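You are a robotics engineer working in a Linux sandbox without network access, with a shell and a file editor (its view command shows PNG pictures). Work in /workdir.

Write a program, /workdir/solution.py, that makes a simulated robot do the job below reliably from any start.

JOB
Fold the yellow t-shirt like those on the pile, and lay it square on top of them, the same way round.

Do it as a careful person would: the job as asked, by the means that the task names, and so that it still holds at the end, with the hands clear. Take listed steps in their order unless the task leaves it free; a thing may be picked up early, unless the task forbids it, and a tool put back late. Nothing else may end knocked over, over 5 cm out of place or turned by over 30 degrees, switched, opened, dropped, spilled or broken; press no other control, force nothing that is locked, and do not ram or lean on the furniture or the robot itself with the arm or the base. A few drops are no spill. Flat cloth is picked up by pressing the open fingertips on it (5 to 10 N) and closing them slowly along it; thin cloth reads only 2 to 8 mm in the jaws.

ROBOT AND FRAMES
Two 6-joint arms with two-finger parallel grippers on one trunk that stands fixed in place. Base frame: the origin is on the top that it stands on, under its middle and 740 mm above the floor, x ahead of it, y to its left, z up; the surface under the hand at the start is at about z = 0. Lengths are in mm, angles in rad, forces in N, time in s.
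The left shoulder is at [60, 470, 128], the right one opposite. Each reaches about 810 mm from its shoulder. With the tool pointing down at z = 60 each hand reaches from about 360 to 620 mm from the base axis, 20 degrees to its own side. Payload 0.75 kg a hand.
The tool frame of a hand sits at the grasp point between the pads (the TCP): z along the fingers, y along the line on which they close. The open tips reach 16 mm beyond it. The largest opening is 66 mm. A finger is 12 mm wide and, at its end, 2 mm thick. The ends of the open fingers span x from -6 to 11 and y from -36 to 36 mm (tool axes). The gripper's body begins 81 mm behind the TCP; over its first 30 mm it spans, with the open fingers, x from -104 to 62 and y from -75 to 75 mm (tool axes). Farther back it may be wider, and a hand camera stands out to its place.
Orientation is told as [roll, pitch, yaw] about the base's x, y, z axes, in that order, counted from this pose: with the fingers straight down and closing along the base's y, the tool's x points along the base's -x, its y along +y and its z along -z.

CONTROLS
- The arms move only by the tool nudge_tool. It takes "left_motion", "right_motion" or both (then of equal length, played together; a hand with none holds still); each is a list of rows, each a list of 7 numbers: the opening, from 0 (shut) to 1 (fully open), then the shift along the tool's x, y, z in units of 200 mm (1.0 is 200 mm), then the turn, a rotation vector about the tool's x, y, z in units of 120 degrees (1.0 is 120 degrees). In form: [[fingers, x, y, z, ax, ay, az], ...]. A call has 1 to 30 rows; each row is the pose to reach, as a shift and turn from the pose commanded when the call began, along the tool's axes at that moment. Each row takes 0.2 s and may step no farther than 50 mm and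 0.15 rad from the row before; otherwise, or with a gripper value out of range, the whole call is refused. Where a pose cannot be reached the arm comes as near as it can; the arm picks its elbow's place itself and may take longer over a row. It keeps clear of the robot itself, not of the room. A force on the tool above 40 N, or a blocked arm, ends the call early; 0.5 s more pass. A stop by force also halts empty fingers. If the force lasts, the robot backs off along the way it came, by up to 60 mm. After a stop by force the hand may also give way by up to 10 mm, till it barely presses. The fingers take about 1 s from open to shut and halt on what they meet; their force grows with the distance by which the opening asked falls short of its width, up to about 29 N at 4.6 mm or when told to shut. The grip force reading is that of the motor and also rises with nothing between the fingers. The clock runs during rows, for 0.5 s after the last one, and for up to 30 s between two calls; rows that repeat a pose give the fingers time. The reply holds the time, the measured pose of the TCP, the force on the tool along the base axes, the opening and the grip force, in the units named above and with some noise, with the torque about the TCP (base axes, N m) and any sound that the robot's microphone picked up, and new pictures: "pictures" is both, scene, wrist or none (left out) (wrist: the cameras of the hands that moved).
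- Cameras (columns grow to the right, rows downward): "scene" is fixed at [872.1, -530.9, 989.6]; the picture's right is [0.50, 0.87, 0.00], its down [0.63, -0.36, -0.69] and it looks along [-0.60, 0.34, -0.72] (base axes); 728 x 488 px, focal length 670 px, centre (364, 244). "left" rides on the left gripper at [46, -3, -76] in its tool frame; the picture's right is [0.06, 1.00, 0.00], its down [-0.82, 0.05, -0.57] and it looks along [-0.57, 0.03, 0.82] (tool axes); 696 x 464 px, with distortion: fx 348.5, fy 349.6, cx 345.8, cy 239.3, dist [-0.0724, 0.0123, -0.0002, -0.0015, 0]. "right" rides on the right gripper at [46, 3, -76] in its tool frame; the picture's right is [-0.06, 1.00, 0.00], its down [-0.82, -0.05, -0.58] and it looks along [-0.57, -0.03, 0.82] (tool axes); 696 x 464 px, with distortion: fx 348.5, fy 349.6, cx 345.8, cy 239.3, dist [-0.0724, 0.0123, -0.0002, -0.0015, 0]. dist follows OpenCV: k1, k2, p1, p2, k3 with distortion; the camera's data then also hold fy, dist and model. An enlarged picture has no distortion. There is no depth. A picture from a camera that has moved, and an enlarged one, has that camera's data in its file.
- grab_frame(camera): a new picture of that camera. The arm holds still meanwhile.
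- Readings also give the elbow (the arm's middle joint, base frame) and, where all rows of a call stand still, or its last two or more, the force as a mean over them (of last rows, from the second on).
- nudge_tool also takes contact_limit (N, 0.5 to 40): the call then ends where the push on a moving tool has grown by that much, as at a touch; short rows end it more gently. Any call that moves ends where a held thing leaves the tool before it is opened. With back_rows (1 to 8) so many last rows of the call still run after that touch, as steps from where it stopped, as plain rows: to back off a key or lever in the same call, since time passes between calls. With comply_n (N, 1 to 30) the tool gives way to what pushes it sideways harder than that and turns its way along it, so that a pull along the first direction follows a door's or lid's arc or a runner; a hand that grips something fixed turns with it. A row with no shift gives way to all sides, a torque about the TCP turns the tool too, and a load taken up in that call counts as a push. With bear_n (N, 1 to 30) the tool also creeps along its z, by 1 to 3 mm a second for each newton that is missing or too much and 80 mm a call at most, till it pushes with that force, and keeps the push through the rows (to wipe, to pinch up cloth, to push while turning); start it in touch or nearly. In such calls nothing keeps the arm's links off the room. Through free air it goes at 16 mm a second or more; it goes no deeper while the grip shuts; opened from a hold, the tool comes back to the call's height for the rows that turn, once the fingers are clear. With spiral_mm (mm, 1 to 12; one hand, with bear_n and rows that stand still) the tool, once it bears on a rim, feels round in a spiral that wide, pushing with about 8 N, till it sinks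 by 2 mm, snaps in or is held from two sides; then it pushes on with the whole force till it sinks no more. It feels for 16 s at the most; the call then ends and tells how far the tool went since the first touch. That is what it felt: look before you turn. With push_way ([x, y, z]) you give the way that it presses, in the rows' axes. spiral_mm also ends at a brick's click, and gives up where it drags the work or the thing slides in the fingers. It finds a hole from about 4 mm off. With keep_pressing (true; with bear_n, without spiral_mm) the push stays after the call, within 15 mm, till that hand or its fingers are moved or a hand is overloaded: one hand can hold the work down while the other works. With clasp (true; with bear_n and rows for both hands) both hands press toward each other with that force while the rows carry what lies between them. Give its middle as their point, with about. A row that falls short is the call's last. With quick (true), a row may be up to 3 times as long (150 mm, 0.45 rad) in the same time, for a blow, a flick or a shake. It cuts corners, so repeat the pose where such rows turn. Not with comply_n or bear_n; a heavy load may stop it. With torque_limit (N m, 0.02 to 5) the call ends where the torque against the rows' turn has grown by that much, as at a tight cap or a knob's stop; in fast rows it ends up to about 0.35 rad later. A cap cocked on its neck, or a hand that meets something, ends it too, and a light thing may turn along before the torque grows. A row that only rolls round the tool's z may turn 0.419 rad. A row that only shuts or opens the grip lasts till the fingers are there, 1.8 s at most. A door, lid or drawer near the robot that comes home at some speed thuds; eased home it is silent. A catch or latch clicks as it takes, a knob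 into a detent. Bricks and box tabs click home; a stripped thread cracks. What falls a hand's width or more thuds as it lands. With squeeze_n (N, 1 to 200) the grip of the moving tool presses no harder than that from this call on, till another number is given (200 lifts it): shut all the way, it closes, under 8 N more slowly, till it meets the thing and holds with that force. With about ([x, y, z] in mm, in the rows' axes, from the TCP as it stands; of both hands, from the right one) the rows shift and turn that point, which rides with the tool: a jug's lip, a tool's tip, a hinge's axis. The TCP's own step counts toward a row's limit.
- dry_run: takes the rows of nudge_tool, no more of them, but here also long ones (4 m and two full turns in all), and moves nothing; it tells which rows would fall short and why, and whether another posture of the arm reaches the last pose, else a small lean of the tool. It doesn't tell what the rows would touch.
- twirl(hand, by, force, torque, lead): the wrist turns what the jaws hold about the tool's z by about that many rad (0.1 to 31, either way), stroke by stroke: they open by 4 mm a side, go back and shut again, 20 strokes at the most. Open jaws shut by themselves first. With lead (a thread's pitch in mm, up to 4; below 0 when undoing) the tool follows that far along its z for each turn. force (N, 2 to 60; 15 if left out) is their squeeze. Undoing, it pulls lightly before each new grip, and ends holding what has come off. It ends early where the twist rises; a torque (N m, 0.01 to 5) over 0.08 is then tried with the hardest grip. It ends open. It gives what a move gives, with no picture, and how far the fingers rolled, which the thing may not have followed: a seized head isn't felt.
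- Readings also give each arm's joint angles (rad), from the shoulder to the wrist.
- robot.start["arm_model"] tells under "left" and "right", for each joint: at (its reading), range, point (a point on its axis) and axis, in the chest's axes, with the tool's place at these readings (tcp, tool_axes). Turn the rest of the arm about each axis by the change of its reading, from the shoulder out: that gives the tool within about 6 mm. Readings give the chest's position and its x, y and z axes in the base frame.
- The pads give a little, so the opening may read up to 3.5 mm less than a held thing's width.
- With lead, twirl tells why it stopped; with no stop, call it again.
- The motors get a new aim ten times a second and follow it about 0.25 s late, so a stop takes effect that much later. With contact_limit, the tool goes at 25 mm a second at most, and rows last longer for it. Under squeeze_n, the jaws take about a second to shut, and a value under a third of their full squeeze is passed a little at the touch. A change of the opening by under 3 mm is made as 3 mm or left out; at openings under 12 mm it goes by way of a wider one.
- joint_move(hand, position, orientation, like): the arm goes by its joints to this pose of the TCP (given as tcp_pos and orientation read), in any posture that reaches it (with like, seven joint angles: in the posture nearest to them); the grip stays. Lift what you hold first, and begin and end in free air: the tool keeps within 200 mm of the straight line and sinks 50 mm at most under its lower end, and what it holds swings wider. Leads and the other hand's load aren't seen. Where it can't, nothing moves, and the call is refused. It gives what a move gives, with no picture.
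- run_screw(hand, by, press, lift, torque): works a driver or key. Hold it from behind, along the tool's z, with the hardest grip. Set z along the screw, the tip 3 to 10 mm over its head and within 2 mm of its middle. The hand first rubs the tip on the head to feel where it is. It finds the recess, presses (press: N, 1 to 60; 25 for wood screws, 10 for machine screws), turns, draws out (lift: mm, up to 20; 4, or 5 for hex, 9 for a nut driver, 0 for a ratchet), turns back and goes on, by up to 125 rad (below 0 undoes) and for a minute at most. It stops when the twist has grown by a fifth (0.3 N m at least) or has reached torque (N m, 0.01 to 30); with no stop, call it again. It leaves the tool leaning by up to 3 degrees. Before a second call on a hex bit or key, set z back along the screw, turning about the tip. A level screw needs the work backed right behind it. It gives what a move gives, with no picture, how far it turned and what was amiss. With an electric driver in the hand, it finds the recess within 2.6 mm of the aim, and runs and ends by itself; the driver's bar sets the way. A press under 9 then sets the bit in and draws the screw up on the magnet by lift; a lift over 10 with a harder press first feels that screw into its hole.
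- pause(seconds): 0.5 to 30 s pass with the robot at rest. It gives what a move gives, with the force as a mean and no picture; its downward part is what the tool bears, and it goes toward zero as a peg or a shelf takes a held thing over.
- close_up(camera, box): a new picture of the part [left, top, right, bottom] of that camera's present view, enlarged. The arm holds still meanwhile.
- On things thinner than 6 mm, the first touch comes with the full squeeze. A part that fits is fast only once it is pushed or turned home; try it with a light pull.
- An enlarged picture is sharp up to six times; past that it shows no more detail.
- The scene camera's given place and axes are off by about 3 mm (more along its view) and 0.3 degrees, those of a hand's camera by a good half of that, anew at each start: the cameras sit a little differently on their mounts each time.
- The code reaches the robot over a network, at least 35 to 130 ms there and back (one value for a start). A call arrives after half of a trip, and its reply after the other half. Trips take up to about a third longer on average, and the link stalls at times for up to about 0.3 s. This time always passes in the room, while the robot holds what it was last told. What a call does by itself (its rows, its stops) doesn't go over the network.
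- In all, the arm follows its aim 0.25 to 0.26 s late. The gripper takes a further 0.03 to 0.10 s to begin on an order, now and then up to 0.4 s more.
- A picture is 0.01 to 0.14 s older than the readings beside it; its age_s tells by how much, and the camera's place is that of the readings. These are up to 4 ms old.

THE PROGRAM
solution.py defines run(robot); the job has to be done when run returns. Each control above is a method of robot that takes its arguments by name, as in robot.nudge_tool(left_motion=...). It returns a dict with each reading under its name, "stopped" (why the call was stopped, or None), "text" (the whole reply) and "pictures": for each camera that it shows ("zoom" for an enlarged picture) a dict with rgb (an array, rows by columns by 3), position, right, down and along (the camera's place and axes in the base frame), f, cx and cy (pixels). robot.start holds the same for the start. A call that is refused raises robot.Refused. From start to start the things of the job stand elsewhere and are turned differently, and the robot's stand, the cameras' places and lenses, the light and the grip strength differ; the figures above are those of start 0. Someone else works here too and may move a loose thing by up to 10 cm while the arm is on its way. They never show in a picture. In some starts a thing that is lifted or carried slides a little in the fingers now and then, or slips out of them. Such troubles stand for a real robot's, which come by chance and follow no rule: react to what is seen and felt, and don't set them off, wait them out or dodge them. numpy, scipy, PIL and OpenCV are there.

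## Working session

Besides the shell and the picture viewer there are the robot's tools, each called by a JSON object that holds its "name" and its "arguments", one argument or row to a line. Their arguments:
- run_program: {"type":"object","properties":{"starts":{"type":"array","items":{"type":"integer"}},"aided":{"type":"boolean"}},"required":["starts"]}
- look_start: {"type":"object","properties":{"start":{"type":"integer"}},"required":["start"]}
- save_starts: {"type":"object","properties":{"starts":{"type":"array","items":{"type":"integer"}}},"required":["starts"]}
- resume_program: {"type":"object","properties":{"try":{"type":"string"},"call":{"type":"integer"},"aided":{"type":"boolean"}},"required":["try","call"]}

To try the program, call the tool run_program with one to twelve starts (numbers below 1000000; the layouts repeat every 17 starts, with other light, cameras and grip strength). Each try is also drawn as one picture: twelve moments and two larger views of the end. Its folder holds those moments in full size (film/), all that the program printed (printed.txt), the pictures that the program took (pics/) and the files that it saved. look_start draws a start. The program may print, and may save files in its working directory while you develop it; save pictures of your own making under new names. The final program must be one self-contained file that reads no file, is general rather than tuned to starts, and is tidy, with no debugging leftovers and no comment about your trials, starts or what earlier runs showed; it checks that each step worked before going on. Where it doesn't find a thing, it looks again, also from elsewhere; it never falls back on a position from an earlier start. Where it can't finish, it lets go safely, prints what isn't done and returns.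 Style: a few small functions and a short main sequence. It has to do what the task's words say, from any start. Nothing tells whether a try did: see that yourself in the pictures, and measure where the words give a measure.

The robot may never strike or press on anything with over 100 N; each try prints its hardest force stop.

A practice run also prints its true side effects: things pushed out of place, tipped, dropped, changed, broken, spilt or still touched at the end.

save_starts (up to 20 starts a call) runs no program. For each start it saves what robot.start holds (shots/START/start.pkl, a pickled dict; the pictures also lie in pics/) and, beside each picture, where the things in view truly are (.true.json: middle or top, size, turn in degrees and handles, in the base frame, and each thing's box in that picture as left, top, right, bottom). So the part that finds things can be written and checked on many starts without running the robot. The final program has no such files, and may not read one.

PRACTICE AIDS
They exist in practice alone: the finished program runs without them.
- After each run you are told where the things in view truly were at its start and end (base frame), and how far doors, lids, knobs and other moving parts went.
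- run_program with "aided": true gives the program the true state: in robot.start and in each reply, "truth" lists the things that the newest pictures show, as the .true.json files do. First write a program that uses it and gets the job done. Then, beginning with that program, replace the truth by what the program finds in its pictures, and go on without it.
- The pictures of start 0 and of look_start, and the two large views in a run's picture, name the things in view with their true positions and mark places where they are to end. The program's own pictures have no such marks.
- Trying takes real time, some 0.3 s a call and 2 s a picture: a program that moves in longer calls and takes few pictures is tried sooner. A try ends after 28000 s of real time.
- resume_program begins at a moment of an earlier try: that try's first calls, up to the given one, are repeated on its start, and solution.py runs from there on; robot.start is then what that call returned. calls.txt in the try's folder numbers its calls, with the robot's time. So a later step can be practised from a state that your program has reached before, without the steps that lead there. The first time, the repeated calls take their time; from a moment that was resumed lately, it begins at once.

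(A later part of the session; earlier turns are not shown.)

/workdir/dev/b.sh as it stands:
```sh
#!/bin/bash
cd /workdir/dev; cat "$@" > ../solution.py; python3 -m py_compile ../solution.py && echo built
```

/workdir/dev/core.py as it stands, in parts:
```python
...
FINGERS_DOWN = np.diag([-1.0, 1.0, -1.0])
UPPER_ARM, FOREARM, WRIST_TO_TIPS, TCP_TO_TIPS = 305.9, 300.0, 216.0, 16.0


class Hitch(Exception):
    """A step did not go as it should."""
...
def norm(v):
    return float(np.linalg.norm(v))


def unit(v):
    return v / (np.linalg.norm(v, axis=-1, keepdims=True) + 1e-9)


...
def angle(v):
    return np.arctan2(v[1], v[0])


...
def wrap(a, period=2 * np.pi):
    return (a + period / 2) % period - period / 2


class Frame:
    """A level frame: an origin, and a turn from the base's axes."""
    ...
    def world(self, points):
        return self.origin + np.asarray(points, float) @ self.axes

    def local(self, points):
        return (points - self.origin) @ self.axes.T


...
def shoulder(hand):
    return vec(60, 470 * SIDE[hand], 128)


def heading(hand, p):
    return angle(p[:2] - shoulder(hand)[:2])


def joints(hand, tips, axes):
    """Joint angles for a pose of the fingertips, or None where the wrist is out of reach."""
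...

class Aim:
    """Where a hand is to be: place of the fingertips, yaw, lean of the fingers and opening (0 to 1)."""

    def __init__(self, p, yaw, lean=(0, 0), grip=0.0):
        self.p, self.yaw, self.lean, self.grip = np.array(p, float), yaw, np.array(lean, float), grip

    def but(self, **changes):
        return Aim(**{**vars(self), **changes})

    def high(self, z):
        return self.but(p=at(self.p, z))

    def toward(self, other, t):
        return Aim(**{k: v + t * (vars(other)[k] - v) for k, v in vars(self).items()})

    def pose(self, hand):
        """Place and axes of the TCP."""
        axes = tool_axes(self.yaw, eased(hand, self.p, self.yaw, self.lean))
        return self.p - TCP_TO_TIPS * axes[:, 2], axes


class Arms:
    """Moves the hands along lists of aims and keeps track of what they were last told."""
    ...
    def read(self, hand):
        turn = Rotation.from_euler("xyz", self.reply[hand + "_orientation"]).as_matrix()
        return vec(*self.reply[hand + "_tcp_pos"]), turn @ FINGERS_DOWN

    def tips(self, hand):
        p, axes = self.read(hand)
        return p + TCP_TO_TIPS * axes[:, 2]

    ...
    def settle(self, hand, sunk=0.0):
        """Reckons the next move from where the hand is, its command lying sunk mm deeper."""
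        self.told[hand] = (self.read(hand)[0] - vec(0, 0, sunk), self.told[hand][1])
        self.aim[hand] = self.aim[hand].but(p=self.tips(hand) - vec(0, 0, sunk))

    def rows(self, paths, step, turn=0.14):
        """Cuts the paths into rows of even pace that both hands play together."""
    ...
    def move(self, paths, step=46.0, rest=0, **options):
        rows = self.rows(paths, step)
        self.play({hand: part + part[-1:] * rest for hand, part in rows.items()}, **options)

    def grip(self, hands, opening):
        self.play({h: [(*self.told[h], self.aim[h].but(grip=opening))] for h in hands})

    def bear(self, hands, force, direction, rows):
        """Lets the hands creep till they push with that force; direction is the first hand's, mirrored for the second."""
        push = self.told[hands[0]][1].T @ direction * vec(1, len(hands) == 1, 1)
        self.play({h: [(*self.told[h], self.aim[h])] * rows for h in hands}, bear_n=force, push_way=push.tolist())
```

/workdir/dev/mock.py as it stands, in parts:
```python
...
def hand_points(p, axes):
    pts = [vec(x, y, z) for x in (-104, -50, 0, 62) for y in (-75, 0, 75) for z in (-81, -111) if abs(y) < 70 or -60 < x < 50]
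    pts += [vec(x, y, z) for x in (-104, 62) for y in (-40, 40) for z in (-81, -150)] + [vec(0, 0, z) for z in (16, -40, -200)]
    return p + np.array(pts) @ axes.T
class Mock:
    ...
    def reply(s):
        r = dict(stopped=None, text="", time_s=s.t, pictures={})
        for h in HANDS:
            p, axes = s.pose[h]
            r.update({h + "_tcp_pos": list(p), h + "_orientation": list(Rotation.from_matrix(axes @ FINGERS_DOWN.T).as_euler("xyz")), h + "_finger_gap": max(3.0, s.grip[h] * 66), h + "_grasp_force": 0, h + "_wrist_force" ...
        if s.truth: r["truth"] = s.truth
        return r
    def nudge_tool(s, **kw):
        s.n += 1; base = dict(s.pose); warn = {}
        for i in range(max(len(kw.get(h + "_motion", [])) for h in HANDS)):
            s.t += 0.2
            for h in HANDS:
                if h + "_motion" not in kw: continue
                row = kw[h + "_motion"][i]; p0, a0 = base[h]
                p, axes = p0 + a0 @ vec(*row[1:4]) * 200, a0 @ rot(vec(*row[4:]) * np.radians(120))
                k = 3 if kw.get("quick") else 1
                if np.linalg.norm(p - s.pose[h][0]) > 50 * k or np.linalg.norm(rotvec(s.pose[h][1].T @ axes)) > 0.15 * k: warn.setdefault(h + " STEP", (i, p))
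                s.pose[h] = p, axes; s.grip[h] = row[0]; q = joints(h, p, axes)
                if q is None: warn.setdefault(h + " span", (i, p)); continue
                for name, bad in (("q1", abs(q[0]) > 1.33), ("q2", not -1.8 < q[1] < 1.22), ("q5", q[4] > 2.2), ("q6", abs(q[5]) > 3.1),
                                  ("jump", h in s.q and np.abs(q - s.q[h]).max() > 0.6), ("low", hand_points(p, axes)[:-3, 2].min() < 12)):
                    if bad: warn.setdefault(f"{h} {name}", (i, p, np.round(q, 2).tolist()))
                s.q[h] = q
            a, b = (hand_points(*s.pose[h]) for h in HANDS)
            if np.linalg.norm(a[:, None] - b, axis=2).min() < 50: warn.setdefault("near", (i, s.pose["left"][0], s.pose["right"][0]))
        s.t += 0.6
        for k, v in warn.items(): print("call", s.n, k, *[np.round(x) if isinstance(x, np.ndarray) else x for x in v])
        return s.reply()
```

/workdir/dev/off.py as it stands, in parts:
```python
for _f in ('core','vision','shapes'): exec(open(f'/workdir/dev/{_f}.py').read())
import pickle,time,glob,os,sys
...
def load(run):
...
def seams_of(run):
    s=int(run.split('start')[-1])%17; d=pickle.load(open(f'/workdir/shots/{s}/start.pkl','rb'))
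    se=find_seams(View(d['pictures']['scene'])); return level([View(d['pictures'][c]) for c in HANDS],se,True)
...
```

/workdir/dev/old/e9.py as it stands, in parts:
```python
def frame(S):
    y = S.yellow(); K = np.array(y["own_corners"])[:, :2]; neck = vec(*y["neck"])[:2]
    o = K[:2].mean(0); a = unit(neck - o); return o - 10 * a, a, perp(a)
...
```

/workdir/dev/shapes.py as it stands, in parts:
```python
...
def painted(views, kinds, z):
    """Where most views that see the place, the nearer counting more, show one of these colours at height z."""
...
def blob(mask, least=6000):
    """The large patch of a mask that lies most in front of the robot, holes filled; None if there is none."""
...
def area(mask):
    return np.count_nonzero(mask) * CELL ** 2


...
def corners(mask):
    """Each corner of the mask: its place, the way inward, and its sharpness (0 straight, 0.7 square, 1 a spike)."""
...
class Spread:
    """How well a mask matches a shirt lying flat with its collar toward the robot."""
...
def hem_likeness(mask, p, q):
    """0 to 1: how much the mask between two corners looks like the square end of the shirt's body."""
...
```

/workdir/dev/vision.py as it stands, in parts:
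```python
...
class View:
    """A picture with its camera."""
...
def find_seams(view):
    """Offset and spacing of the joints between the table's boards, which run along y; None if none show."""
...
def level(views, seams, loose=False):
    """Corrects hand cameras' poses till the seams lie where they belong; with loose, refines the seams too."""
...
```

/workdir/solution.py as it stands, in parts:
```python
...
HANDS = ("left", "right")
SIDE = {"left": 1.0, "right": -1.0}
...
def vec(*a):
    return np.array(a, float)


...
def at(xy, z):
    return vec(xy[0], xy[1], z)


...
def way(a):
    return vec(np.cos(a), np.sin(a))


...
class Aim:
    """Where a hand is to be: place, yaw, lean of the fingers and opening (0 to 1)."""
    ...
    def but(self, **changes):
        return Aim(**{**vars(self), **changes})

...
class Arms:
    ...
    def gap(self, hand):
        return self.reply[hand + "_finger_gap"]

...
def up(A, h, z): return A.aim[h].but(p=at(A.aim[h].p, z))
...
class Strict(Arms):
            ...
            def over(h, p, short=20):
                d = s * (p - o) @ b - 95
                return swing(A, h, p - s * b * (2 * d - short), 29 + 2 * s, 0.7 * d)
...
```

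View /tmp/m.png

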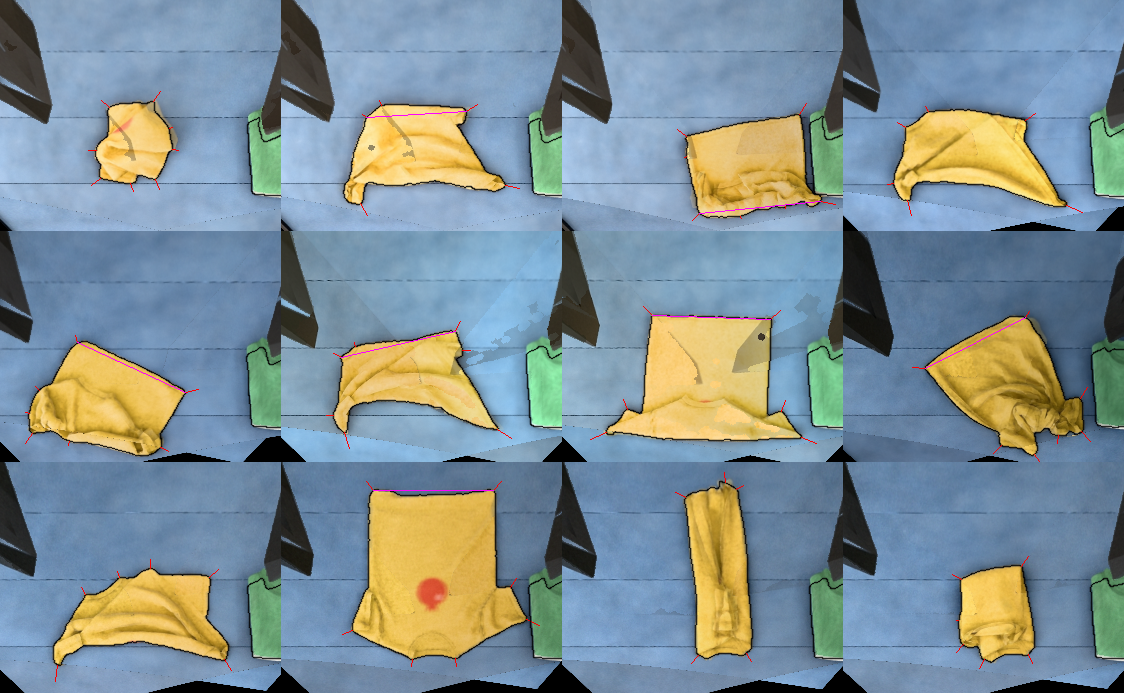

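```bash
cd /workdir/dev; cat > hands.py <<'EOF'


# ---------------------------------------------------------------- looking

class Eyes:
    """Looks at the table with the hand cameras."""

    def __init__(self, arms):
        self.arms = arms
        pictures = arms.robot.start["pictures"]
        self.seams = level([View(pictures[hand]) for hand in HANDS], find_seams(View(pictures["scene"])), loose=True)
        self.pile_edge = -240.0

    def views(self, aims):
        arms = self.arms
        arms.move({h: [arms.aim[h].high(max(arms.aim[h].p[2], 120)), aim] for h, aim in aims.items()}, rest=1, pictures="wrist")
        views = [View(arms.reply["pictures"][hand]) for hand in aims]
        level(views, self.seams)
        return views

    def shirt(self, z=4.0):
        """The shirt's mask; also notes whether its print shows and where the pile begins."""
        for x, y, spread in ((185, 0, 200), (260, 120, 230), (260, -150, 230)):
            views = self.views({h: Aim(vec(x, y + spread * SIDE[h], 395), -0.25 * SIDE[h], (-0.15, 0), 1.0) for h in HANDS})
            mask, pile = blob(painted(views, (YELLOW, RED), z)), blob(painted(views, (GREEN,), PILE_TOP))
            if pile is not None:
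                self.pile_edge = np.percentile(GRID[pile][:, 1], 99) + 10
            if mask is not None:
                self.print_shows = area(painted(views, (RED,), z) & mask) > 1200
                return mask
        raise Hitch("the yellow shirt is not to be seen")

    def from_above(self, place, kinds, z):
        """The box round what the right hand sees of these colours, looking straight down on them."""
        for spot in (place, place + vec(0, -130), place + vec(0, 130), None):
            if spot is None:
                raise Hitch("the pile is not to be seen")
            mask = blob(painted(self.views({"right": Aim(at(spot, 290), 0.0, (-0.45, 0), 1.0)}), kinds, z))
            if mask is not None:
                break
        box = Box(mask)
        if norm(box.frame.origin - spot) > 30:
            return self.from_above(box.frame.origin, kinds, z)
        return box


# ---------------------------------------------------------------- handling cloth

PILE_TOP = 42.0


def pinch_aim(hand, p, yaw, lean, opening):
    """A hand set on p, its yaw as near the asked one as keeps both fingertips level; None if out of reach."""
    yaw = heading(hand, p) + wrap(yaw - heading(hand, p))
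    for t in np.linspace(0, 1, 9):
        turned = yaw + t * (heading(hand, p) - yaw)
        aim = Aim(at(p, 0), turned, lean * way(turned), opening)
        axes = aim.high(15).pose(hand)[1]
        q = joints(hand, at(p, 15), axes)
        if q is not None and abs(q[0]) < 1.32 and q[1] < 1.2 and abs(q[5]) < 2.8 and abs(axes[2, 1]) < 0.13 and axes[2, 2] < -np.cos(0.82):
            return aim
    return None


def pinch(arms, aims, z=0.0):
    """Presses the open fingertips on the cloth and closes them; a hand that comes away empty is a hitch."""
    if None in aims.values():
        raise Hitch("the cloth is out of reach")
    arms.move({h: [aim.high(z + 105), aim.high(z + 32)] for h, aim in aims.items()})
    for hand in aims:
        arms.settle(hand, 3)
    arms.move({h: [aim.high(z + 8)] for h, aim in aims.items()})
    for hand in aims:
        arms.bear([hand], 6, vec(0, 0, -1), 2)
    arms.grip(aims, 0.0)
    for hand in aims:
        arms.settle(hand, 6)
    if min(arms.gap(hand) for hand in aims) < 1.0:
        raise Hitch("a pinch missed the cloth")


def release(arms, opening, wipe=(0, 0)):
    """Opens both hands and wipes on, which lays over what they had pinched up."""
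    arms.grip(HANDS, opening)
    if norm(wipe):
        arms.move({h: [arms.aim[h].but(p=arms.aim[h].p + at(wipe, 2))] for h in HANDS}, step=15)


def arch(start, end, height):
    """Aims along an arch, as an edge goes when it is folded over."""
    path = []
    for t in np.arange(1, 9) / 8:
        aim = start.toward(end, (1 - np.cos(np.pi * t)) / 4 + t / 2)
        path.append(aim.high(aim.p[2] + height * abs(np.sin(np.pi * t)) ** 0.8))
    return path


def inward_lean(width):
    """How far two hands have to lean to get that close together."""
    return float(np.clip((250 - width) / 200, 0, 0.65))


def abreast(middle, turn, width, z):
    """Both hands on a line, which lies along y at turn 0, closing across it."""
    left = way(turn + np.pi / 2)
    return {h: Aim(at(middle + SIDE[h] * left * width / 2, z), turn - SIDE[h] * np.pi / 2, -SIDE[h] * left * inward_lean(width)) for h in HANDS}


def carry(arms, stations, **options):
    arms.move({hand: [station[hand] for station in stations] for hand in HANDS}, **options)


def span(arms):
    """Middle, turn and length of the line between the hands."""
    left, right = (arms.tips(hand)[:2] for hand in HANDS)
    return (left + right) / 2, wrap(angle(left - right) - np.pi / 2), norm(left - right)


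def let_go(arms):
    """Sets down whatever hangs from the hands, and opens them."""
    try:
        if any(arms.aim[h].grip == 0 and arms.gap(h) > 1 and arms.tips(h)[2] > 90 for h in HANDS):
            middle, _, width = span(arms)
            carry(arms, [abreast(vec(300, 40), 0, width, max(arms.tips("left")[2], 330)), abreast(vec(500, 40), 0, width, 60)], step=35)
    except Hitch as hitch:
        print("While setting the shirt down:", hitch)
    try:
        arms.grip(HANDS, 0.6)
    except Hitch as hitch:
        print("While opening the hands:", hitch)
EOF
cat > unfold.py <<'EOF'


# ---------------------------------------------------------------- spreading the shirt out

def pair_aims(left, right, opening):
    """Aims for pinching two points together; None where the hands can't."""
    turn = wrap(angle(left - right) - np.pi / 2)
    lean = inward_lean(norm(left - right))
    aims = {h: pinch_aim(h, p, turn - SIDE[h] * np.pi / 2, lean, opening) for h, p in zip(HANDS, (left, right))}
    return aims if abs(turn) < 1.9 and None not in aims.values() else None


def off_line(p, ends):
    a, b = ends
    return norm(p - a - np.clip((p - a) @ (b - a) / norm(b - a) ** 2, 0, 1) * (b - a))


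def choose_hold(mask, last, chance):
    """Two corners to take next: the hem's if they show, else sharp ones that hung free in the last hold."""
    found = corners(mask)
    nearly_flat = Spread(mask).bare < 0.1
    options = []
    for i, a in enumerate(found):
        for b in found[:i]:
            width = norm(a[0] - b[0])
            if width < 160:
                continue
            free = [min(off_line(c[0], last), 300) if last else 0 for c in (a, b)]
            hem = hem_likeness(mask, a[0], b[0]) * (nearly_flat or not last or max(free) > 90)
            merit = 160 * (min(a[2], 0.7) + min(b[2], 0.7)) + 0.5 * sum(free) * (not nearly_flat) + 0.4 * min(width, 320) + 250 * hem + chance()
            for left, right in ((a, b), (b, a)):
                options.append((merit + 30 * unit(left[0] - right[0])[1], left[0] + 17 * left[1], right[0] + 17 * right[1], hem))
    for _, left, right, hem in sorted(options, key=lambda option: -option[0]):
        aims = pair_aims(left, right, 0.5)
        if aims:
            print(f"Taking {left.round()} and {right.round()}, hem likeness {hem:.2f}")
            return aims
    raise Hitch("no two corners of the shirt are in reach")


def lift(arms, middle, turn):
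    """Raises the pinched shirt till it hangs."""
    start, turned, width = span(arms)
    stations = [abreast(start + t * (middle - start), turned + t * (turn - turned), width, 80 + 400 * t) for t in (0.25, 0.5, 0.75, 1)]
    carry(arms, [{h: arms.aim[h].high(70) for h in HANDS}] + stations)


def stretch(arms):
    """Draws the hands apart till the cloth between them is taut; gives their distance."""
    width = span(arms)[2]
    for _ in range(12):
        arms.bear(HANDS, 3.5, vec(0, 1, 0), 7)
        for hand in HANDS:
            arms.settle(hand)
        before, width = width, span(arms)[2]
        if width - before < 14 or width > 510:
            break
    print(f"Taut at {width:.0f} mm")
    return width - 7


def hang_and_lay(arms, pile_edge):
    """Lifts the pinched shirt, pulls it taut and draws it down flat, away from the robot; gives the held points."""
    lift(arms, vec(380, 20), 0)
    width = stretch(arms)
    half = max(width / 2 + 15, 240)
    y = max(min(0, 255 - half), pile_edge + half)
    carry(arms, [abreast(vec(115, y), 0, width, 470)], step=35, rest=2)
    carry(arms, [abreast(vec(x, y), 0, width, z) for x, z in ((175, 385), (470, 90), (562, 13))], step=35)
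    release(arms, 0.3, vec(26, 0))
    return [arms.tips(hand)[:2] for hand in HANDS]


def swap_hands(arms, eyes):
    """Sets the held hem down along x and takes each corner with the other hand, which turns the shirt over."""
    width = span(arms)[2]
    lift(arms, vec(350, 180), -np.pi / 2)
    carry(arms, [abreast(vec(350, y), -np.pi / 2, width, z) for y, z in ((20, 150), (-60, 15))], step=35)
    release(arms, 0.3, vec(0, -15))
    ends = [arms.tips(hand)[:2] for hand in HANDS[::-1]]
    found = [p + 17 * inward for p, inward, sharp in corners(eyes.shirt()) if sharp > 0.4]
    aims = pair_aims(*[min(found + [end], key=lambda p: norm(p - end) or 40) for end in ends], 0.5)
    if not aims:
        raise Hitch("the hem is out of reach")
    pinch(arms, aims)


def spread_out(arms, eyes):
    """Works the shirt flat, face down, its collar toward the robot; gives its mask and frame."""
    last, misses, dice = None, 0, np.random.default_rng(int(arms.reply["time_s"] * 10))
    for _ in range(ROUNDS):
        try:
            mask = eyes.shirt()
            spread = Spread(mask)
            print(f"bare {spread.bare:.3f} collar {spread.bare_collar:.0f} stray {spread.stray:.0f} print {eyes.print_shows}")
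            if spread.bare < 0.015 and spread.bare_collar < 14 and spread.stray < 600 and not eyes.print_shows:
                return mask, spread.frame
            pinch(arms, choose_hold(mask, last, lambda: dice.normal(0, 5 + 25 * misses)))
            if spread.bare < 0.1 and eyes.print_shows:
                swap_hands(arms, eyes)
            last, misses = hang_and_lay(arms, eyes.pile_edge), 0
        except Hitch as hitch:
            print("Trying again:", hitch)
            misses += 1
            let_go(arms)
    raise Hitch("the shirt would not lie flat")
EOF
cat > fold.py <<'EOF'


# ---------------------------------------------------------------- folding

def edge(points, axis, low, high):
    """The farthest that the points reach along an axis, of those between low and high on the other."""
    band = points[(points[:, 1 - axis] > low) & (points[:, 1 - axis] < high), axis]
    if len(band) < 20:
        raise Hitch("an edge of the shirt is not where it should be")
    return np.percentile(band, 99)


def reaching(hand, p, z, opening=0.0, lean=0.0):
    """A hand that points straight away from its shoulder."""
    return Aim(at(p, z), heading(hand, p), lean * way(heading(hand, p)), opening)


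def fold_side(arms, mask, frame, own, half):
    """Turns the side that lies toward the hand own over the line half mm from the shirt's middle."""
    other, flip = HANDS[own == "left"], vec(1, SIDE[own])
    points = frame.local(GRID[mask]) * flip
    side = edge(points, 1, -50, -15)
    spots = {own: vec(edge(points, 0, side - 40, side - 10) - 15, side - 13), other: vec(-295, edge(points, 1, -310, -280) - 16)}
    while spots[other][1] > 150 and not pinch_aim(other, frame.world(spots[other] * flip), SIDE[own], 0, 0.45):
        spots[other][1] -= 5
    places = {h: frame.world(spot * flip) for h, spot in spots.items()}
    pinch(arms, {h: pinch_aim(h, p, heading(h, p), 0, 0.45) for h, p in places.items()})
    ends = {h: reaching(h, frame.world(vec(x, 2 * half - y + FLAP_SLACK[h == own]) * flip), 18) for h, (x, y) in spots.items()}
    arms.move({h: arch(arms.aim[h], ends[h], 0.7 * (spots[h][1] - half)) for h in HANDS}, step=25, pictures="scene")
    release(arms, 0.5)


def fold_hem(arms, mask, strip, length):
    """Lays the hem end of the strip over toward the collar, so that what is left is length long."""
    points = strip.frame.local(GRID[mask])
    collar = -edge(points * vec(-1, 1), 0, -80, 80)
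    spots = {}
    for hand in HANDS:
        half = points * vec(1, SIDE[hand])
        side = edge(half, 1, strip.size[0] / 2 - 60, strip.size[0] / 2 - 25)
        spots[hand] = vec(edge(half, 0, side - 30, side - 5) - 14, SIDE[hand] * (side - 14))
    places = {h: strip.frame.world(spot) for h, spot in spots.items()}
    pinch(arms, {h: pinch_aim(h, p, heading(h, p), 0.6, 0.55) for h, p in places.items()}, 3)
    ends = {h: reaching(h, strip.frame.world((2 * (collar + length) - x + HEM_SLACK, SIDE[h] * min(abs(y), 72))), 28, lean=0.62) for h, (x, y) in spots.items()}
    arms.move({h: arch(arms.aim[h], ends[h], 135) for h in HANDS}, step=30, pictures="scene")
    release(arms, 0.5)


FLAP_SLACK, HEM_SLACK = (6, 16), 30


def fold(arms, eyes, mask, frame, size):
    """Sides in, hem up; gives the box round the folded shirt."""
    for hand in HANDS[::-1]:
        fold_side(arms, mask, frame, hand, size[1] / 2)
        mask = eyes.shirt(8)
    strip = Box(mask)
    print("strip", strip.frame.origin.round(), strip.size.round(), round(strip.frame.turn, 2), round(strip.fill, 2), round(strip.jut))
    fold_hem(arms, mask, strip, size[0])
    parcel = Box(eyes.shirt(14))
    print("parcel", parcel.frame.origin.round(), parcel.size.round(), round(parcel.frame.turn, 2), round(parcel.fill, 2), round(parcel.jut))
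    return parcel


# ---------------------------------------------------------------- stacking

def slide_pile(arms, pile, goal):
    """Pushes the pile sideways to the goal frame, with the right hand's open fingertips against its lowest shirt."""
    sense = np.sign(goal.origin[1] - pile.frame.origin[1])

    def beside(frame, gap, z):
        p = frame.world((0, -sense * (pile.size[1] / 2 + 8 + gap)))
        return Aim(at(p, z), frame.turn + np.pi / 2, 0.4 * sense * frame.axes[1], 1.0)

    arms.move({"right": [beside(pile.frame, 30, 150), beside(pile.frame, 30, 30)]})
    arms.settle("right", 3)
    arms.move({"right": [beside(pile.frame, 25, 8)]})
    arms.move({"right": [beside(pile.frame, 0, 8), beside(goal, 0, 8)]}, step=20)
    arms.move({"right": [beside(goal, 30, 14)]})


def lay_on_pile(arms, parcel, pile):
    """Takes the folded shirt by the corners of its fold, which turns it face up, and draws it down on the pile."""
    half = parcel.size[1] / 2 - 19
    leans = {"left": 0.72, "right": 0.35}

    def both(frame, x, z, opening=0.0):
        return {h: Aim(at(frame.world((x, SIDE[h] * half)), z), frame.turn - SIDE[h] * np.pi / 2, -SIDE[h] * leans[h] * frame.axes[1], opening) for h in HANDS}

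    fold_x, far = parcel.size[0] / 2, pile.size[0] / 2
    pinch(arms, both(parcel.frame, fold_x - 12, 0, 0.75), 5)
    carry(arms, [both(parcel.frame, fold_x - 50, 110), both(parcel.frame, fold_x - 120, 280), both(pile.frame, far + 20, PILE_TOP + 245)], step=30, rest=3, pictures="scene")
    carry(arms, [both(pile.frame, x, PILE_TOP + z) for x, z in ((far + 15, 205), (far - 15, 178), (80 - far, 70), (26 - far, 20))], step=20, pictures="scene")
    release(arms, 0.6, -26 * pile.frame.axes[0])
    carry(arms, [{h: arms.aim[h].but(p=arms.aim[h].p + vec(0, 40 * SIDE[h], 70)) for h in HANDS}])


def show(name, box):
    print(name, box.frame.origin.round(), box.size.round(), round(box.frame.turn, 2), round(box.fill, 2), round(box.jut))


def stack(arms, eyes, parcel):
    """Brings the pile within reach of both hands, lays the shirt on it, and puts it back."""
    home = eyes.from_above(vec(330, eyes.pile_edge - 95), (GREEN,), PILE_TOP)
    show("home", home)
    y = min(-200, parcel.frame.origin[1] - parcel.size[1] / 2 - home.size[1] / 2 - 35)
    slide_pile(arms, home, Frame((home.frame.origin[0], y), home.frame.turn))
    pile = eyes.from_above(vec(home.frame.origin[0], y), (GREEN,), PILE_TOP)
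    show("pile", pile)
    lay_on_pile(arms, parcel, pile)
    arms.move({"left": [Aim(vec(250, 250, 300), -0.5, grip=1.0)]})
    top = eyes.from_above(pile.frame.origin, (YELLOW, RED), PILE_TOP + 15)
    show("top", top)
    slide_pile(arms, pile, home.frame)
    show("end", eyes.from_above(home.frame.origin, (YELLOW, RED), PILE_TOP + 15))
EOF
cat > dbg.py <<'EOF'


import pickle, time, builtins
class Spy:
    """development only: logs every call"""
    def __init__(s, robot):
        s._r = robot; s.start = robot.start; s.Refused = robot.Refused; s.n = 0; s.log = []; s.f = open("log.txt", "w"); s.t0 = time.time(); s.y = None
        s.rec("start", {}, robot.start); globals()["print"] = s.say
    def say(s, *a):
        s.f.write("## " + " ".join(str(x) for x in a) + "\n"); s.f.flush()
    def rec(s, name, kw, r):
        s.log.append((name, kw, {k: ({c: {a: b for a, b in p.items() if a != "rgb"} for c, p in v.items()} if k == "pictures" else v) for k, v in r.items()}))
        t = f"{s.n} {name[:5]} t={r.get('time_s', 0):.1f} w={time.time() - s.t0:.0f}"
        for h in HANDS:
            if h + "_motion" in kw: t += f" | {h[0]}{len(kw[h + '_motion'])} {np.round(r[h + '_tcp_pos']).astype(int).tolist()} F{np.round(r[h + '_wrist_force']).astype(int).tolist()} g{r[h + '_finger_gap']}/{r[h + '_grasp_force']:.0f}"
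        t += "".join(f" {k}={v}" for k, v in kw.items() if not k.endswith("motion") and v != "none" and k != "push_way")
        ex = [l for l in r["text"].split("\n") if not l.startswith(("time_s", "left_", "right_", "chest", "left joints", "right joints"))]
        if ex and name != "close_up": t += " !! " + " / ".join(ex)[:260]
        for y in r.get("truth", []):
            if "yellow" in y["name"] and "own_corners" in y: t += f"\n      Y {np.array(y['own_corners'] + [y['neck']], int).tolist()} open {y['lies_open']} top {y['top_z']:.0f}"
        s.f.write(t + "\n"); s.f.flush()
    def __getattr__(s, name):
        fn = getattr(s._r, name)
        def call(**kw):
            r = fn(**kw); s.n += 1; s.rec(name, kw, r)
            if s.n % 10 == 0: s.dump()
            return r
        return call
    def dump(s): pickle.dump(s.log, open("log.pkl", "wb"))
EOF
cat > f1.py <<'EOF'
def run(robot):
    S = Spy(robot); arms = Arms(S)
    try:
        eyes = Eyes.__new__(Eyes); eyes.arms = arms; eyes.seams = vec(65, 175)
        mask = eyes.shirt(); sp = Spread(mask); print(sp.frame.origin, sp.frame.turn)
        parcel = fold(arms, eyes, mask, sp.frame, vec(225, 185))
        stack(arms, eyes, parcel)
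    finally: S.dump()
EOF
cat > mock2.py <<'EOF'
"""kinematic check of the motion primitives, without pictures"""
import sys,os,pickle
for _f in ('core','vision','shapes','hands','unfold','fold','mock'): exec(open(f'/workdir/dev/{_f}.py').read())
def fresh(name):
    print('--',name); L=pickle.load(open('/workdir/runs/019_start9/log.pkl','rb')); M=Mock(L[-1][2]); return Arms(M)
def shape(frame,half):
    m=np.zeros(GRID.shape[:2],np.uint8); P=frame.world(half+[(x,-y) for x,y in half[::-1]]); cv2.fillPoly(m,[((P-GRID[0,0])/CELL)[:,::-1].astype(np.int32)],1); return m>0
class B:
    def __init__(s,o,size): s.frame=Frame(o,0); s.size=vec(*size)
def home(A): A.move({h:[A.aim[h].high(max(A.aim[h].p[2],120)),Aim(vec(185,200*SIDE[h],395),-.25*SIDE[h],(-.15,0),1.)] for h in HANDS})
if 'f' in sys.argv[1]:
  for o in ((600,0),(638,6),(600,60)):
    A=fresh(f'fold {o}'); F=Frame(o,0); m=shape(F,BODY[:1]+SLEEVE+BODY[3:])
    try:
        for h in HANDS: fold_side(A,m,F,h,92); home(A)
        m=shape(F,[(0,92),(-410,92),(-431,60)]); fold_hem(A,m,Box(m),225); home(A)
    except Hitch as e: print(e)
if 'p' in sys.argv[1]:
  for p in ((321,-485),(371,-485),(371,-335),(321,-285)):
    A=fresh(f'pile {p}'); P=B(p,(229,189)); Q=B((p[0],-215),(229,189))
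    def above(p): A.move({'right':[A.aim['right'].high(max(120,A.aim['right'].p[2])),Aim(at(p,290),0.,(-.45,0),1.)]})
    above(p); slide_pile(A,P,Q.frame); above(Q.frame.origin); lay_on_pile(A,B((285,10),(225,185)),Q); A.move({"left": [Aim(vec(250, 250, 300), -0.5, grip=1.0)]}); above(Q.frame.origin); slide_pile(A,Q,P.frame); above(p)
if 'u' in sys.argv[1]:
  for l,r,e in (((260,-70),(260,-220),-390),((380,130),(330,0),-190),((170,150),(170,-150),-240),((200,-60),(490,-60),-240),((490,-40),(200,-60),-240),((590,150),(590,-150),-390),((300,280),(250,-220),-240),((200,200),(400,60),-240)):
    A=fresh(f'hold {l} {r}'); a=pair_aims(vec(*l),vec(*r),.5)
    if not a: print('no aims'); continue
    pinch(A,a); hang_and_lay(A,e); home(A)
  A=fresh('swap'); pinch(A,pair_aims(vec(590,150),vec(590,-150),.5))
  class E:
    def shirt(s): home(A); return shape(Frame((350,-90),-np.pi/2),BODY)
  swap_hands(A,E()); hang_and_lay(A,-240)
EOF
python3 mock2.py fpu
```

```text
-- fold (600, 0)
call 1 right span 5 [251.   5. 262.]
call 8 left span 5 [454. 100. 227.]
call 9 left q5 2 [216.  99. 341.] [-1.12, 0.37, 0.61, -0.13, 2.21, -0.7]
call 9 left span 4 [236.  30. 292.]
call 9 near 6 [255. -38. 243.] [ 418. -171.  243.]
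call 16 right span 5 [454. -99. 227.]
call 22 near 6 [440.  82. 165.] [440. -82. 165.]
-- fold (638, 6)
call 1 right span 5 [270.   9. 262.]
call 8 left span 6 [442. 117. 251.]
call 8 left q5 8 [369. 140. 299.] [-0.79, 0.61, 0.35, -0.08, 2.25, -0.43]
call 9 left q5 2 [226. 100. 341.] [-1.1, 0.38, 0.59, -0.13, 2.21, -0.69]
call 9 left span 4 [252.  33. 292.]
call 9 right span 7 [ 476. -163.  219.]
call 16 right span 6 [ 441. -109.  251.]
call 16 right q5 9 [ 332. -147.  322.] [0.83, 0.46, 0.53, 0.09, 2.22, 0.5]
call 17 near 12 [613.  89.  93.] [613. -77.  93.]
call 18 near 0 [613.  89.  27.] [613. -77.  27.]
call 19 near 0 [613.  89.  27.] [613. -77.  27.]
call 20 near 0 [613.  89.  27.] [613. -77.  27.]
call 21 near 0 [613.  89.  27.] [613. -77.  27.]
call 22 near 0 [601.  89.  54.] [601. -77.  54.]
-- fold (600, 60)
call 1 right span 4 [243. -14. 285.]
call 8 right span 3 [285.  24. 186.]
call 8 left span 4 [477. 135. 212.]
call 9 near 4 [239.  47. 286.] [ 359. -152.  286.]
call 9 left span 5 [249.  16. 261.]
call 9 right span 7 [ 463. -124.  209.]
call 16 right span 6 [420. -76. 250.]
call 16 right q5 9 [ 320. -129.  321.] [0.88, 0.49, 0.47, 0.1, 2.23, 0.52]
-- pile (321, -485)
-- pile (371, -485)
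call 19 right q5 4 [ 374. -159.  249.] [0.75, 0.59, 0.59, 0.08, 2.2, 0.15]
call 19 right span 9 [ 372. -102.  192.]
-- pile (371, -335)
call 19 right q5 4 [ 374. -159.  249.] [0.75, 0.59, 0.59, 0.08, 2.2, 0.15]
call 19 right span 9 [ 372. -102.  192.]
-- pile (321, -285)
-- hold (260, -70) (260, -220)
call 6 left span 8 [347.  59. 392.]
call 6 right span 9 [356. -96. 422.]
call 7 left span 0 [376. 107. 496.]
Taut at 150 mm
call 8 left span 6 [143.  83. 485.]
call 8 right span 6 [143. -79. 485.]
-- hold (380, 130) (330, 0)
call 6 left span 8 [380. 109. 402.]
call 6 right span 8 [366. -48. 401.]
Taut at 139 mm
call 8 left span 4 [208. 116. 489.]
-- hold (170, 150) (170, -150)
call 6 right q5 7 [ 298. -138.  346.] [0.95, 0.38, 0.56, 0.0, 2.2, -0.62]
call 6 left q5 8 [315. 165. 379.] [-0.88, 0.38, 0.42, 0.0, 2.27, 0.7]
call 6 right span 8 [ 314. -138.  379.]
call 6 left span 9 [327. 167. 405.]
call 7 left span 0 [372. 177. 498.]
call 7 right span 0 [ 372. -138.  497.]
Taut at 300 mm
call 8 left span 1 [304. 171. 495.]
call 8 right span 2 [ 270. -144.  493.]
call 8 left q5 6 [137. 155. 486.] [-1.28, 0.13, 0.35, -0.09, 2.24, 0.22]
call 8 right q5 6 [ 137. -152.  486.] [1.28, 0.16, 0.31, 0.1, 2.26, -0.21]
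call 9 left q5 0 [133. 152. 459.] [-1.28, 0.08, 0.55, -0.12, 2.2, 0.2]
call 9 right q5 0 [ 133. -152.  459.] [1.28, 0.08, 0.55, 0.12, 2.2, -0.2]
-- hold (200, -60) (490, -60)
call 1 near 11 [201.  54. 245.] [ 363. -121.  245.]
call 6 right span 3 [487. -91. 182.]
call 6 left span 8 [284. 105. 345.]
call 7 left span 0 [372. 172. 498.]
call 7 right span 0 [ 372. -133.  497.]
Taut at 290 mm
call 8 left jump 0 [338. 169. 496.] [-0.82, 0.2, 0.35, 0.0, 1.92, 0.75]
call 8 right jump 0 [ 338. -135.  496.] [0.88, 0.21, 0.39, -0.0, 1.81, -0.69]
call 8 left span 1 [303. 166. 495.]
call 8 right span 2 [ 269. -139.  493.]
call 8 left q5 7 [117. 148. 484.] [-1.25, 0.14, 0.36, -0.29, 2.24, 0.1]
call 8 right q5 7 [ 117. -148.  484.] [1.25, 0.14, 0.36, 0.29, 2.24, -0.1]
call 9 left q5 0 [134. 147. 459.] [-1.28, 0.1, 0.52, -0.13, 2.21, 0.2]
call 9 right q5 0 [ 134. -147.  459.] [1.28, 0.1, 0.52, 0.13, 2.21, -0.2]
call 12 left span 5 [475. 158. 214.]
call 12 right span 5 [ 475. -158.  214.]
-- hold (490, -40) (200, -60)
call 6 left span 14 [463.  83. 281.]
call 6 right q5 16 [ 291. -127.  353.] [0.98, 0.45, 0.41, -0.0, 2.27, -0.03]
call 6 right span 17 [ 304. -131.  378.]
call 7 left span 0 [372. 173. 498.]
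call 7 right span 0 [ 372. -134.  497.]
Taut at 291 mm
call 8 left jump 0 [338. 170. 496.] [-0.82, 0.2, 0.35, 0.0, 1.92, 0.75]
call 8 right jump 0 [ 338. -136.  496.] [0.88, 0.21, 0.4, -0.0, 1.81, -0.69]
call 8 left span 1 [304. 166. 495.]
call 8 right span 2 [ 269. -140.  493.]
call 8 left q5 6 [138. 150. 486.] [-1.28, 0.16, 0.31, -0.1, 2.26, 0.21]
call 8 right q5 7 [ 117. -148.  484.] [1.25, 0.13, 0.37, 0.29, 2.24, -0.1]
call 9 left q5 0 [134. 147. 459.] [-1.28, 0.11, 0.51, -0.13, 2.21, 0.2]
call 9 right q5 0 [ 134. -147.  459.] [1.28, 0.11, 0.51, 0.13, 2.21, -0.2]
call 12 left span 5 [475. 158. 214.]
call 12 right span 5 [ 475. -158.  214.]
-- hold (590, 150) (590, -150)
call 6 left span 3 [540. 156. 191.]
call 6 right span 4 [ 520. -145.  230.]
call 7 left span 0 [372. 177. 498.]
call 7 right span 0 [ 372. -138.  497.]
Taut at 300 mm
call 8 left jump 0 [338. 174. 496.] [-0.82, 0.2, 0.35, 0.0, 1.93, 0.75]
call 8 right jump 0 [ 338. -140.  496.] [0.87, 0.21, 0.39, -0.0, 1.82, -0.7]
call 8 left span 1 [304. 171. 495.]
call 8 right span 2 [ 270. -144.  493.]
call 8 left q5 6 [137. 155. 486.] [-1.28, 0.13, 0.35, -0.09, 2.24, 0.22]
call 8 right q5 6 [ 137. -152.  486.] [1.28, 0.16, 0.31, 0.1, 2.26, -0.21]
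call 9 left q5 0 [133. 152. 459.] [-1.28, 0.08, 0.55, -0.12, 2.2, 0.2]
call 9 right q5 0 [ 133. -152.  459.] [1.28, 0.08, 0.55, 0.12, 2.2, -0.2]
-- hold (300, 280) (250, -220)
call 6 left q5 8 [357. 274. 393.] [-0.58, 0.19, 0.66, 0.0, 2.23, 1.02]
call 6 right q5 8 [ 344. -229.  393.] [0.7, 0.26, 0.55, -0.0, 2.24, -0.84]
call 6 right span 9 [ 353. -231.  426.]
call 6 left span 10 [367. 275. 455.]
call 7 left span 0 [373. 276. 500.]
call 7 right span 0 [ 373. -237.  499.]
Taut at 502 mm
call 8 left span 0 [340. 276. 498.]
call 8 right span 0 [ 340. -236.  498.]
call 8 left q5 1 [307. 275. 496.] [-0.67, 0.11, 0.33, -0.0, 2.25, 0.9]
call 8 right q5 3 [ 241. -233.  492.] [0.92, 0.01, 0.5, 0.0, 2.21, -0.65]
-- hold (200, 200) (400, 60)
call 1 near 10 [200. 200. 130.] [392.  48. 129.]
call 2 near 0 [200. 200.  27.] [399.  57.  27.]
call 3 near 0 [200. 200.  27.] [399.  57.  27.]
call 4 near 0 [200. 200.  27.] [399.  57.  27.]
call 5 near 0 [200. 200.  27.] [399.  57.  27.]
call 6 near 0 [200. 200.  73.] [398.  57.  72.]
call 6 right span 5 [397.  -7. 233.]
call 6 left span 9 [324. 170. 389.]
call 7 left span 0 [373. 150. 498.]
call 7 right span 0 [ 373. -111.  497.]
Taut at 244 mm
call 8 right jump 0 [ 338. -113.  495.] [0.89, 0.21, 0.43, 0.03, 1.72, -0.66]
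call 8 left span 2 [269. 140. 493.]
call 8 right span 3 [ 234. -119.  491.]
call 9 left q5 0 [134. 124. 459.] [-1.28, 0.22, 0.33, -0.18, 2.25, 0.16]
call 9 right q5 0 [ 134. -124.  459.] [1.28, 0.22, 0.33, 0.18, 2.25, -0.16]
call 9 near 3 [195. 120. 381.] [ 195. -120.  381.]
call 12 left span 5 [475. 142. 213.]
call 12 right span 5 [ 475. -142.  213.]
-- swap
call 6 right span 4 [478. -98. 196.]
call 6 right jump 10 [315.  22. 348.] [1.09, 0.57, 0.32, 0.0, 1.73, 0.5]
call 7 near 5 [494. 105. 332.] [199.  91. 332.]
call 7 right span 8 [200.  54. 245.]
call 8 near 0 [495. -55.  34.] [200. -60.  35.]
call 9 near 0 [495. -62.  32.] [200. -67.  34.]
call 10 near 0 [495. -68.  77.] [200. -75.  79.]
call 10 left span 11 [371.  40. 250.]
call 10 left q5 16 [303.  98. 311.] [-0.95, 0.57, 0.37, -0.1, 2.25, 0.3]
call 10 left jump 16 [303.  98. 311.] [-0.95, 0.57, 0.37, -0.1, 2.25, 0.3]
call 11 near 10 [192.  57. 262.] [ 349. -136.  262.]
call 16 right span 3 [ 496. -105.  180.]
call 16 left span 8 [281. 103. 343.]
call 17 left span 0 [372. 179. 498.]
call 17 right span 0 [ 372. -140.  498.]
Taut at 304 mm
call 18 left jump 0 [338. 176. 497.] [-0.81, 0.2, 0.35, 0.0, 1.94, 0.76]
call 18 right jump 0 [ 338. -142.  496.] [0.87, 0.21, 0.39, -0.0, 1.83, -0.7]
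call 18 left span 1 [304. 173. 495.]
call 18 right span 2 [ 270. -146.  493.]
call 18 left q5 6 [137. 157. 486.] [-1.28, 0.12, 0.36, -0.09, 2.24, 0.22]
call 18 right q5 6 [ 137. -153.  486.] [1.28, 0.14, 0.35, 0.1, 2.24, -0.21]
call 19 left q5 0 [133. 153. 459.] [-1.28, 0.08, 0.55, -0.12, 2.21, 0.21]
call 19 right q5 0 [ 133. -153.  459.] [1.28, 0.08, 0.55, 0.12, 2.21, -0.21]
```

```bash
cd /workdir/dev; python3 - <<'EOF'
s=open('mock.py').read()
s=s.replace("q = joints(h, p, axes)","q = joints(h, p + 16 * axes[:, 2], axes)")
s=s.replace("""[vec(x, y, z) for x in (-104, -50, 0, 62) for y in (-75, 0, 75) for z in (-81, -111) if abs(y) < 70 or -60 < x < 50]""","""[vec(x, y, z) for x in (-25, 25) for y in (-75, -35, 0, 35, 75) for z in (-81, -111)]""")
s=s.replace("for x in (-104, 62) for y in (-40, 40) for z in (-81, -150)","for x in (-104, 62) for y in (-25, 0, 25) for z in (-81, -120)")
s=s.replace(".min() < 50",".min() < 35")
open('mock.py','w').write(s)
EOF
python3 mock2.py fpu
```

```text
-- fold (600, 0)
-- fold (638, 6)
-- fold (600, 60)
call 9 near 5 [249.  16. 261.] [ 394. -143.  261.]
-- pile (321, -485)
-- pile (371, -485)
-- pile (371, -335)
-- pile (321, -285)
-- hold (260, -70) (260, -220)
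Taut at 150 mm
-- hold (380, 130) (330, 0)
Taut at 139 mm
-- hold (170, 150) (170, -150)
Taut at 300 mm
-- hold (200, -60) (490, -60)
call 1 near 14 [200.  17. 205.] [ 404. -101.  205.]
Taut at 290 mm
-- hold (490, -40) (200, -60)
Taut at 291 mm
-- hold (590, 150) (590, -150)
Taut at 300 mm
-- hold (300, 280) (250, -220)
Taut at 502 mm
-- hold (200, 200) (400, 60)
Taut at 244 mm
-- swap
call 10 near 5 [448. -28. 178.] [198. -94. 179.]
Taut at 304 mm
```

```bash
cd /workdir/dev; python3 - <<'EOF'
s=open('core.py').read()
s=s.replace('''    def grip(self, hands, opening):''','''    def travel(self, paths, **options):
        """Moves empty hands: together, or one after the other where they would come too near."""
        orders = [paths]
        if len(paths) == 2:
            orders += [{a: paths[a], b: [self.aim[b]] * len(paths[a]) + paths[b]} for a, b in (HANDS, HANDS[::-1])]
        self.move(max(orders, key=lambda order: min(clearance(self.rows(order, 46.0)), 55)), **options)

    def grip(self, hands, opening):''')
s=s.replace('''class Aim:''','''def clearance(rows):
    """How near the bodies of the two hands come to each other in these rows."""
    hulls = [np.array([p + HULL @ axes.T for p, axes, _ in part]) for part in rows.values()]
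    return np.linalg.norm(hulls[0][:, :, None] - hulls[1][:, None], axis=-1).min() if len(hulls) == 2 else np.inf


class Aim:''')
s=s.replace('''TCP_TO_TIPS = 305.9, 300.0, 216.0, 16.0
''','''TCP_TO_TIPS = 305.9, 300.0, 216.0, 16.0
HULL = np.array([(x, y, z) for x, y in ((-104, 0), (-50, 0), (0, -75), (0, 75), (62, 0)) for z in (-81, -120)] + [(0, 0, 0), (0, 0, -200)])
''')
open('core.py','w').write(s)
s=open('hands.py').read()
s=s.replace("arms.move({h: [arms.aim[h].high(max(","arms.travel({h: [arms.aim[h].high(max(").replace("arms.move({h: [aim.high(z + 105)","arms.travel({h: [aim.high(z + 105)")
open('hands.py','w').write(s)
s=open('mock2.py').read()
s=s.replace("def home(A): A.move(","def home(A): A.travel(")
open('mock2.py','w').write(s)
EOF
time python3 mock2.py fpu | grep -v Taut;  ./b.sh core.py vision.py shapes.py hands.py unfold.py fold.py dbg.py f1.py; python3 -c "
exec(open('off.py').read()); print(seams_of('019_start9'))"
```

```text
-- fold (600, 0)
-- fold (638, 6)
-- fold (600, 60)
-- pile (321, -485)
-- pile (371, -485)
-- pile (371, -335)
-- pile (321, -285)
-- hold (260, -70) (260, -220)
-- hold (380, 130) (330, 0)
-- hold (170, 150) (170, -150)
-- hold (200, -60) (490, -60)
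-- hold (490, -40) (200, -60)
-- hold (590, 150) (590, -150)
-- hold (300, 280) (250, -220)
-- hold (200, 200) (400, 60)
-- swap
built
[ 65.6 175.8]
real	0m14.746s
user	0m14.886s
sys	0m0.047s
```

{"name": "resume_program", "arguments": {
  "try": "019_start9",
  "call": 59,
  "aided": true
}}

```text
start 9: the program ran to its end; ended at 296 s after 48 calls; force stops 0; side effects: none; picture: runs/022_start9/film.png
truly, at the start (base frame, mm): yellow t-shirt middle [260.0, 65.0, 22.0], its own corners (two of the hem, then the upper outer ends) [[217.0, 30.0, 3.0], [263.0, 72.0, 2.0], [308.0, 14.0, 1.0], [189.0, 166.0, 2.0]], the middle of its top edge [296.0, 111.0, 2.0], 22% lying open; folded green t-shirt middle [321.0, -335.0, 31.0], turned -89.0 degrees; folded white t-shirt middle [320.0, -343.0, 10.0], turned -91.0 degrees
truly, at the end (base frame, mm): yellow t-shirt middle [320.0, -336.0, 58.0], its own corners (two of the hem, then the upper outer ends) [[420.0, -411.0, 48.0], [365.0, -263.0, 49.0], [363.0, -316.0, 47.0], [382.0, -365.0, 52.0]], the middle of its top edge [435.0, -317.0, 43.0], 28% lying open; folded green t-shirt middle [332.0, -335.0, 31.0], turned -88.0 degrees; folded white t-shirt middle [332.0, -340.0, 10.0], turned -90.0 degrees
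```

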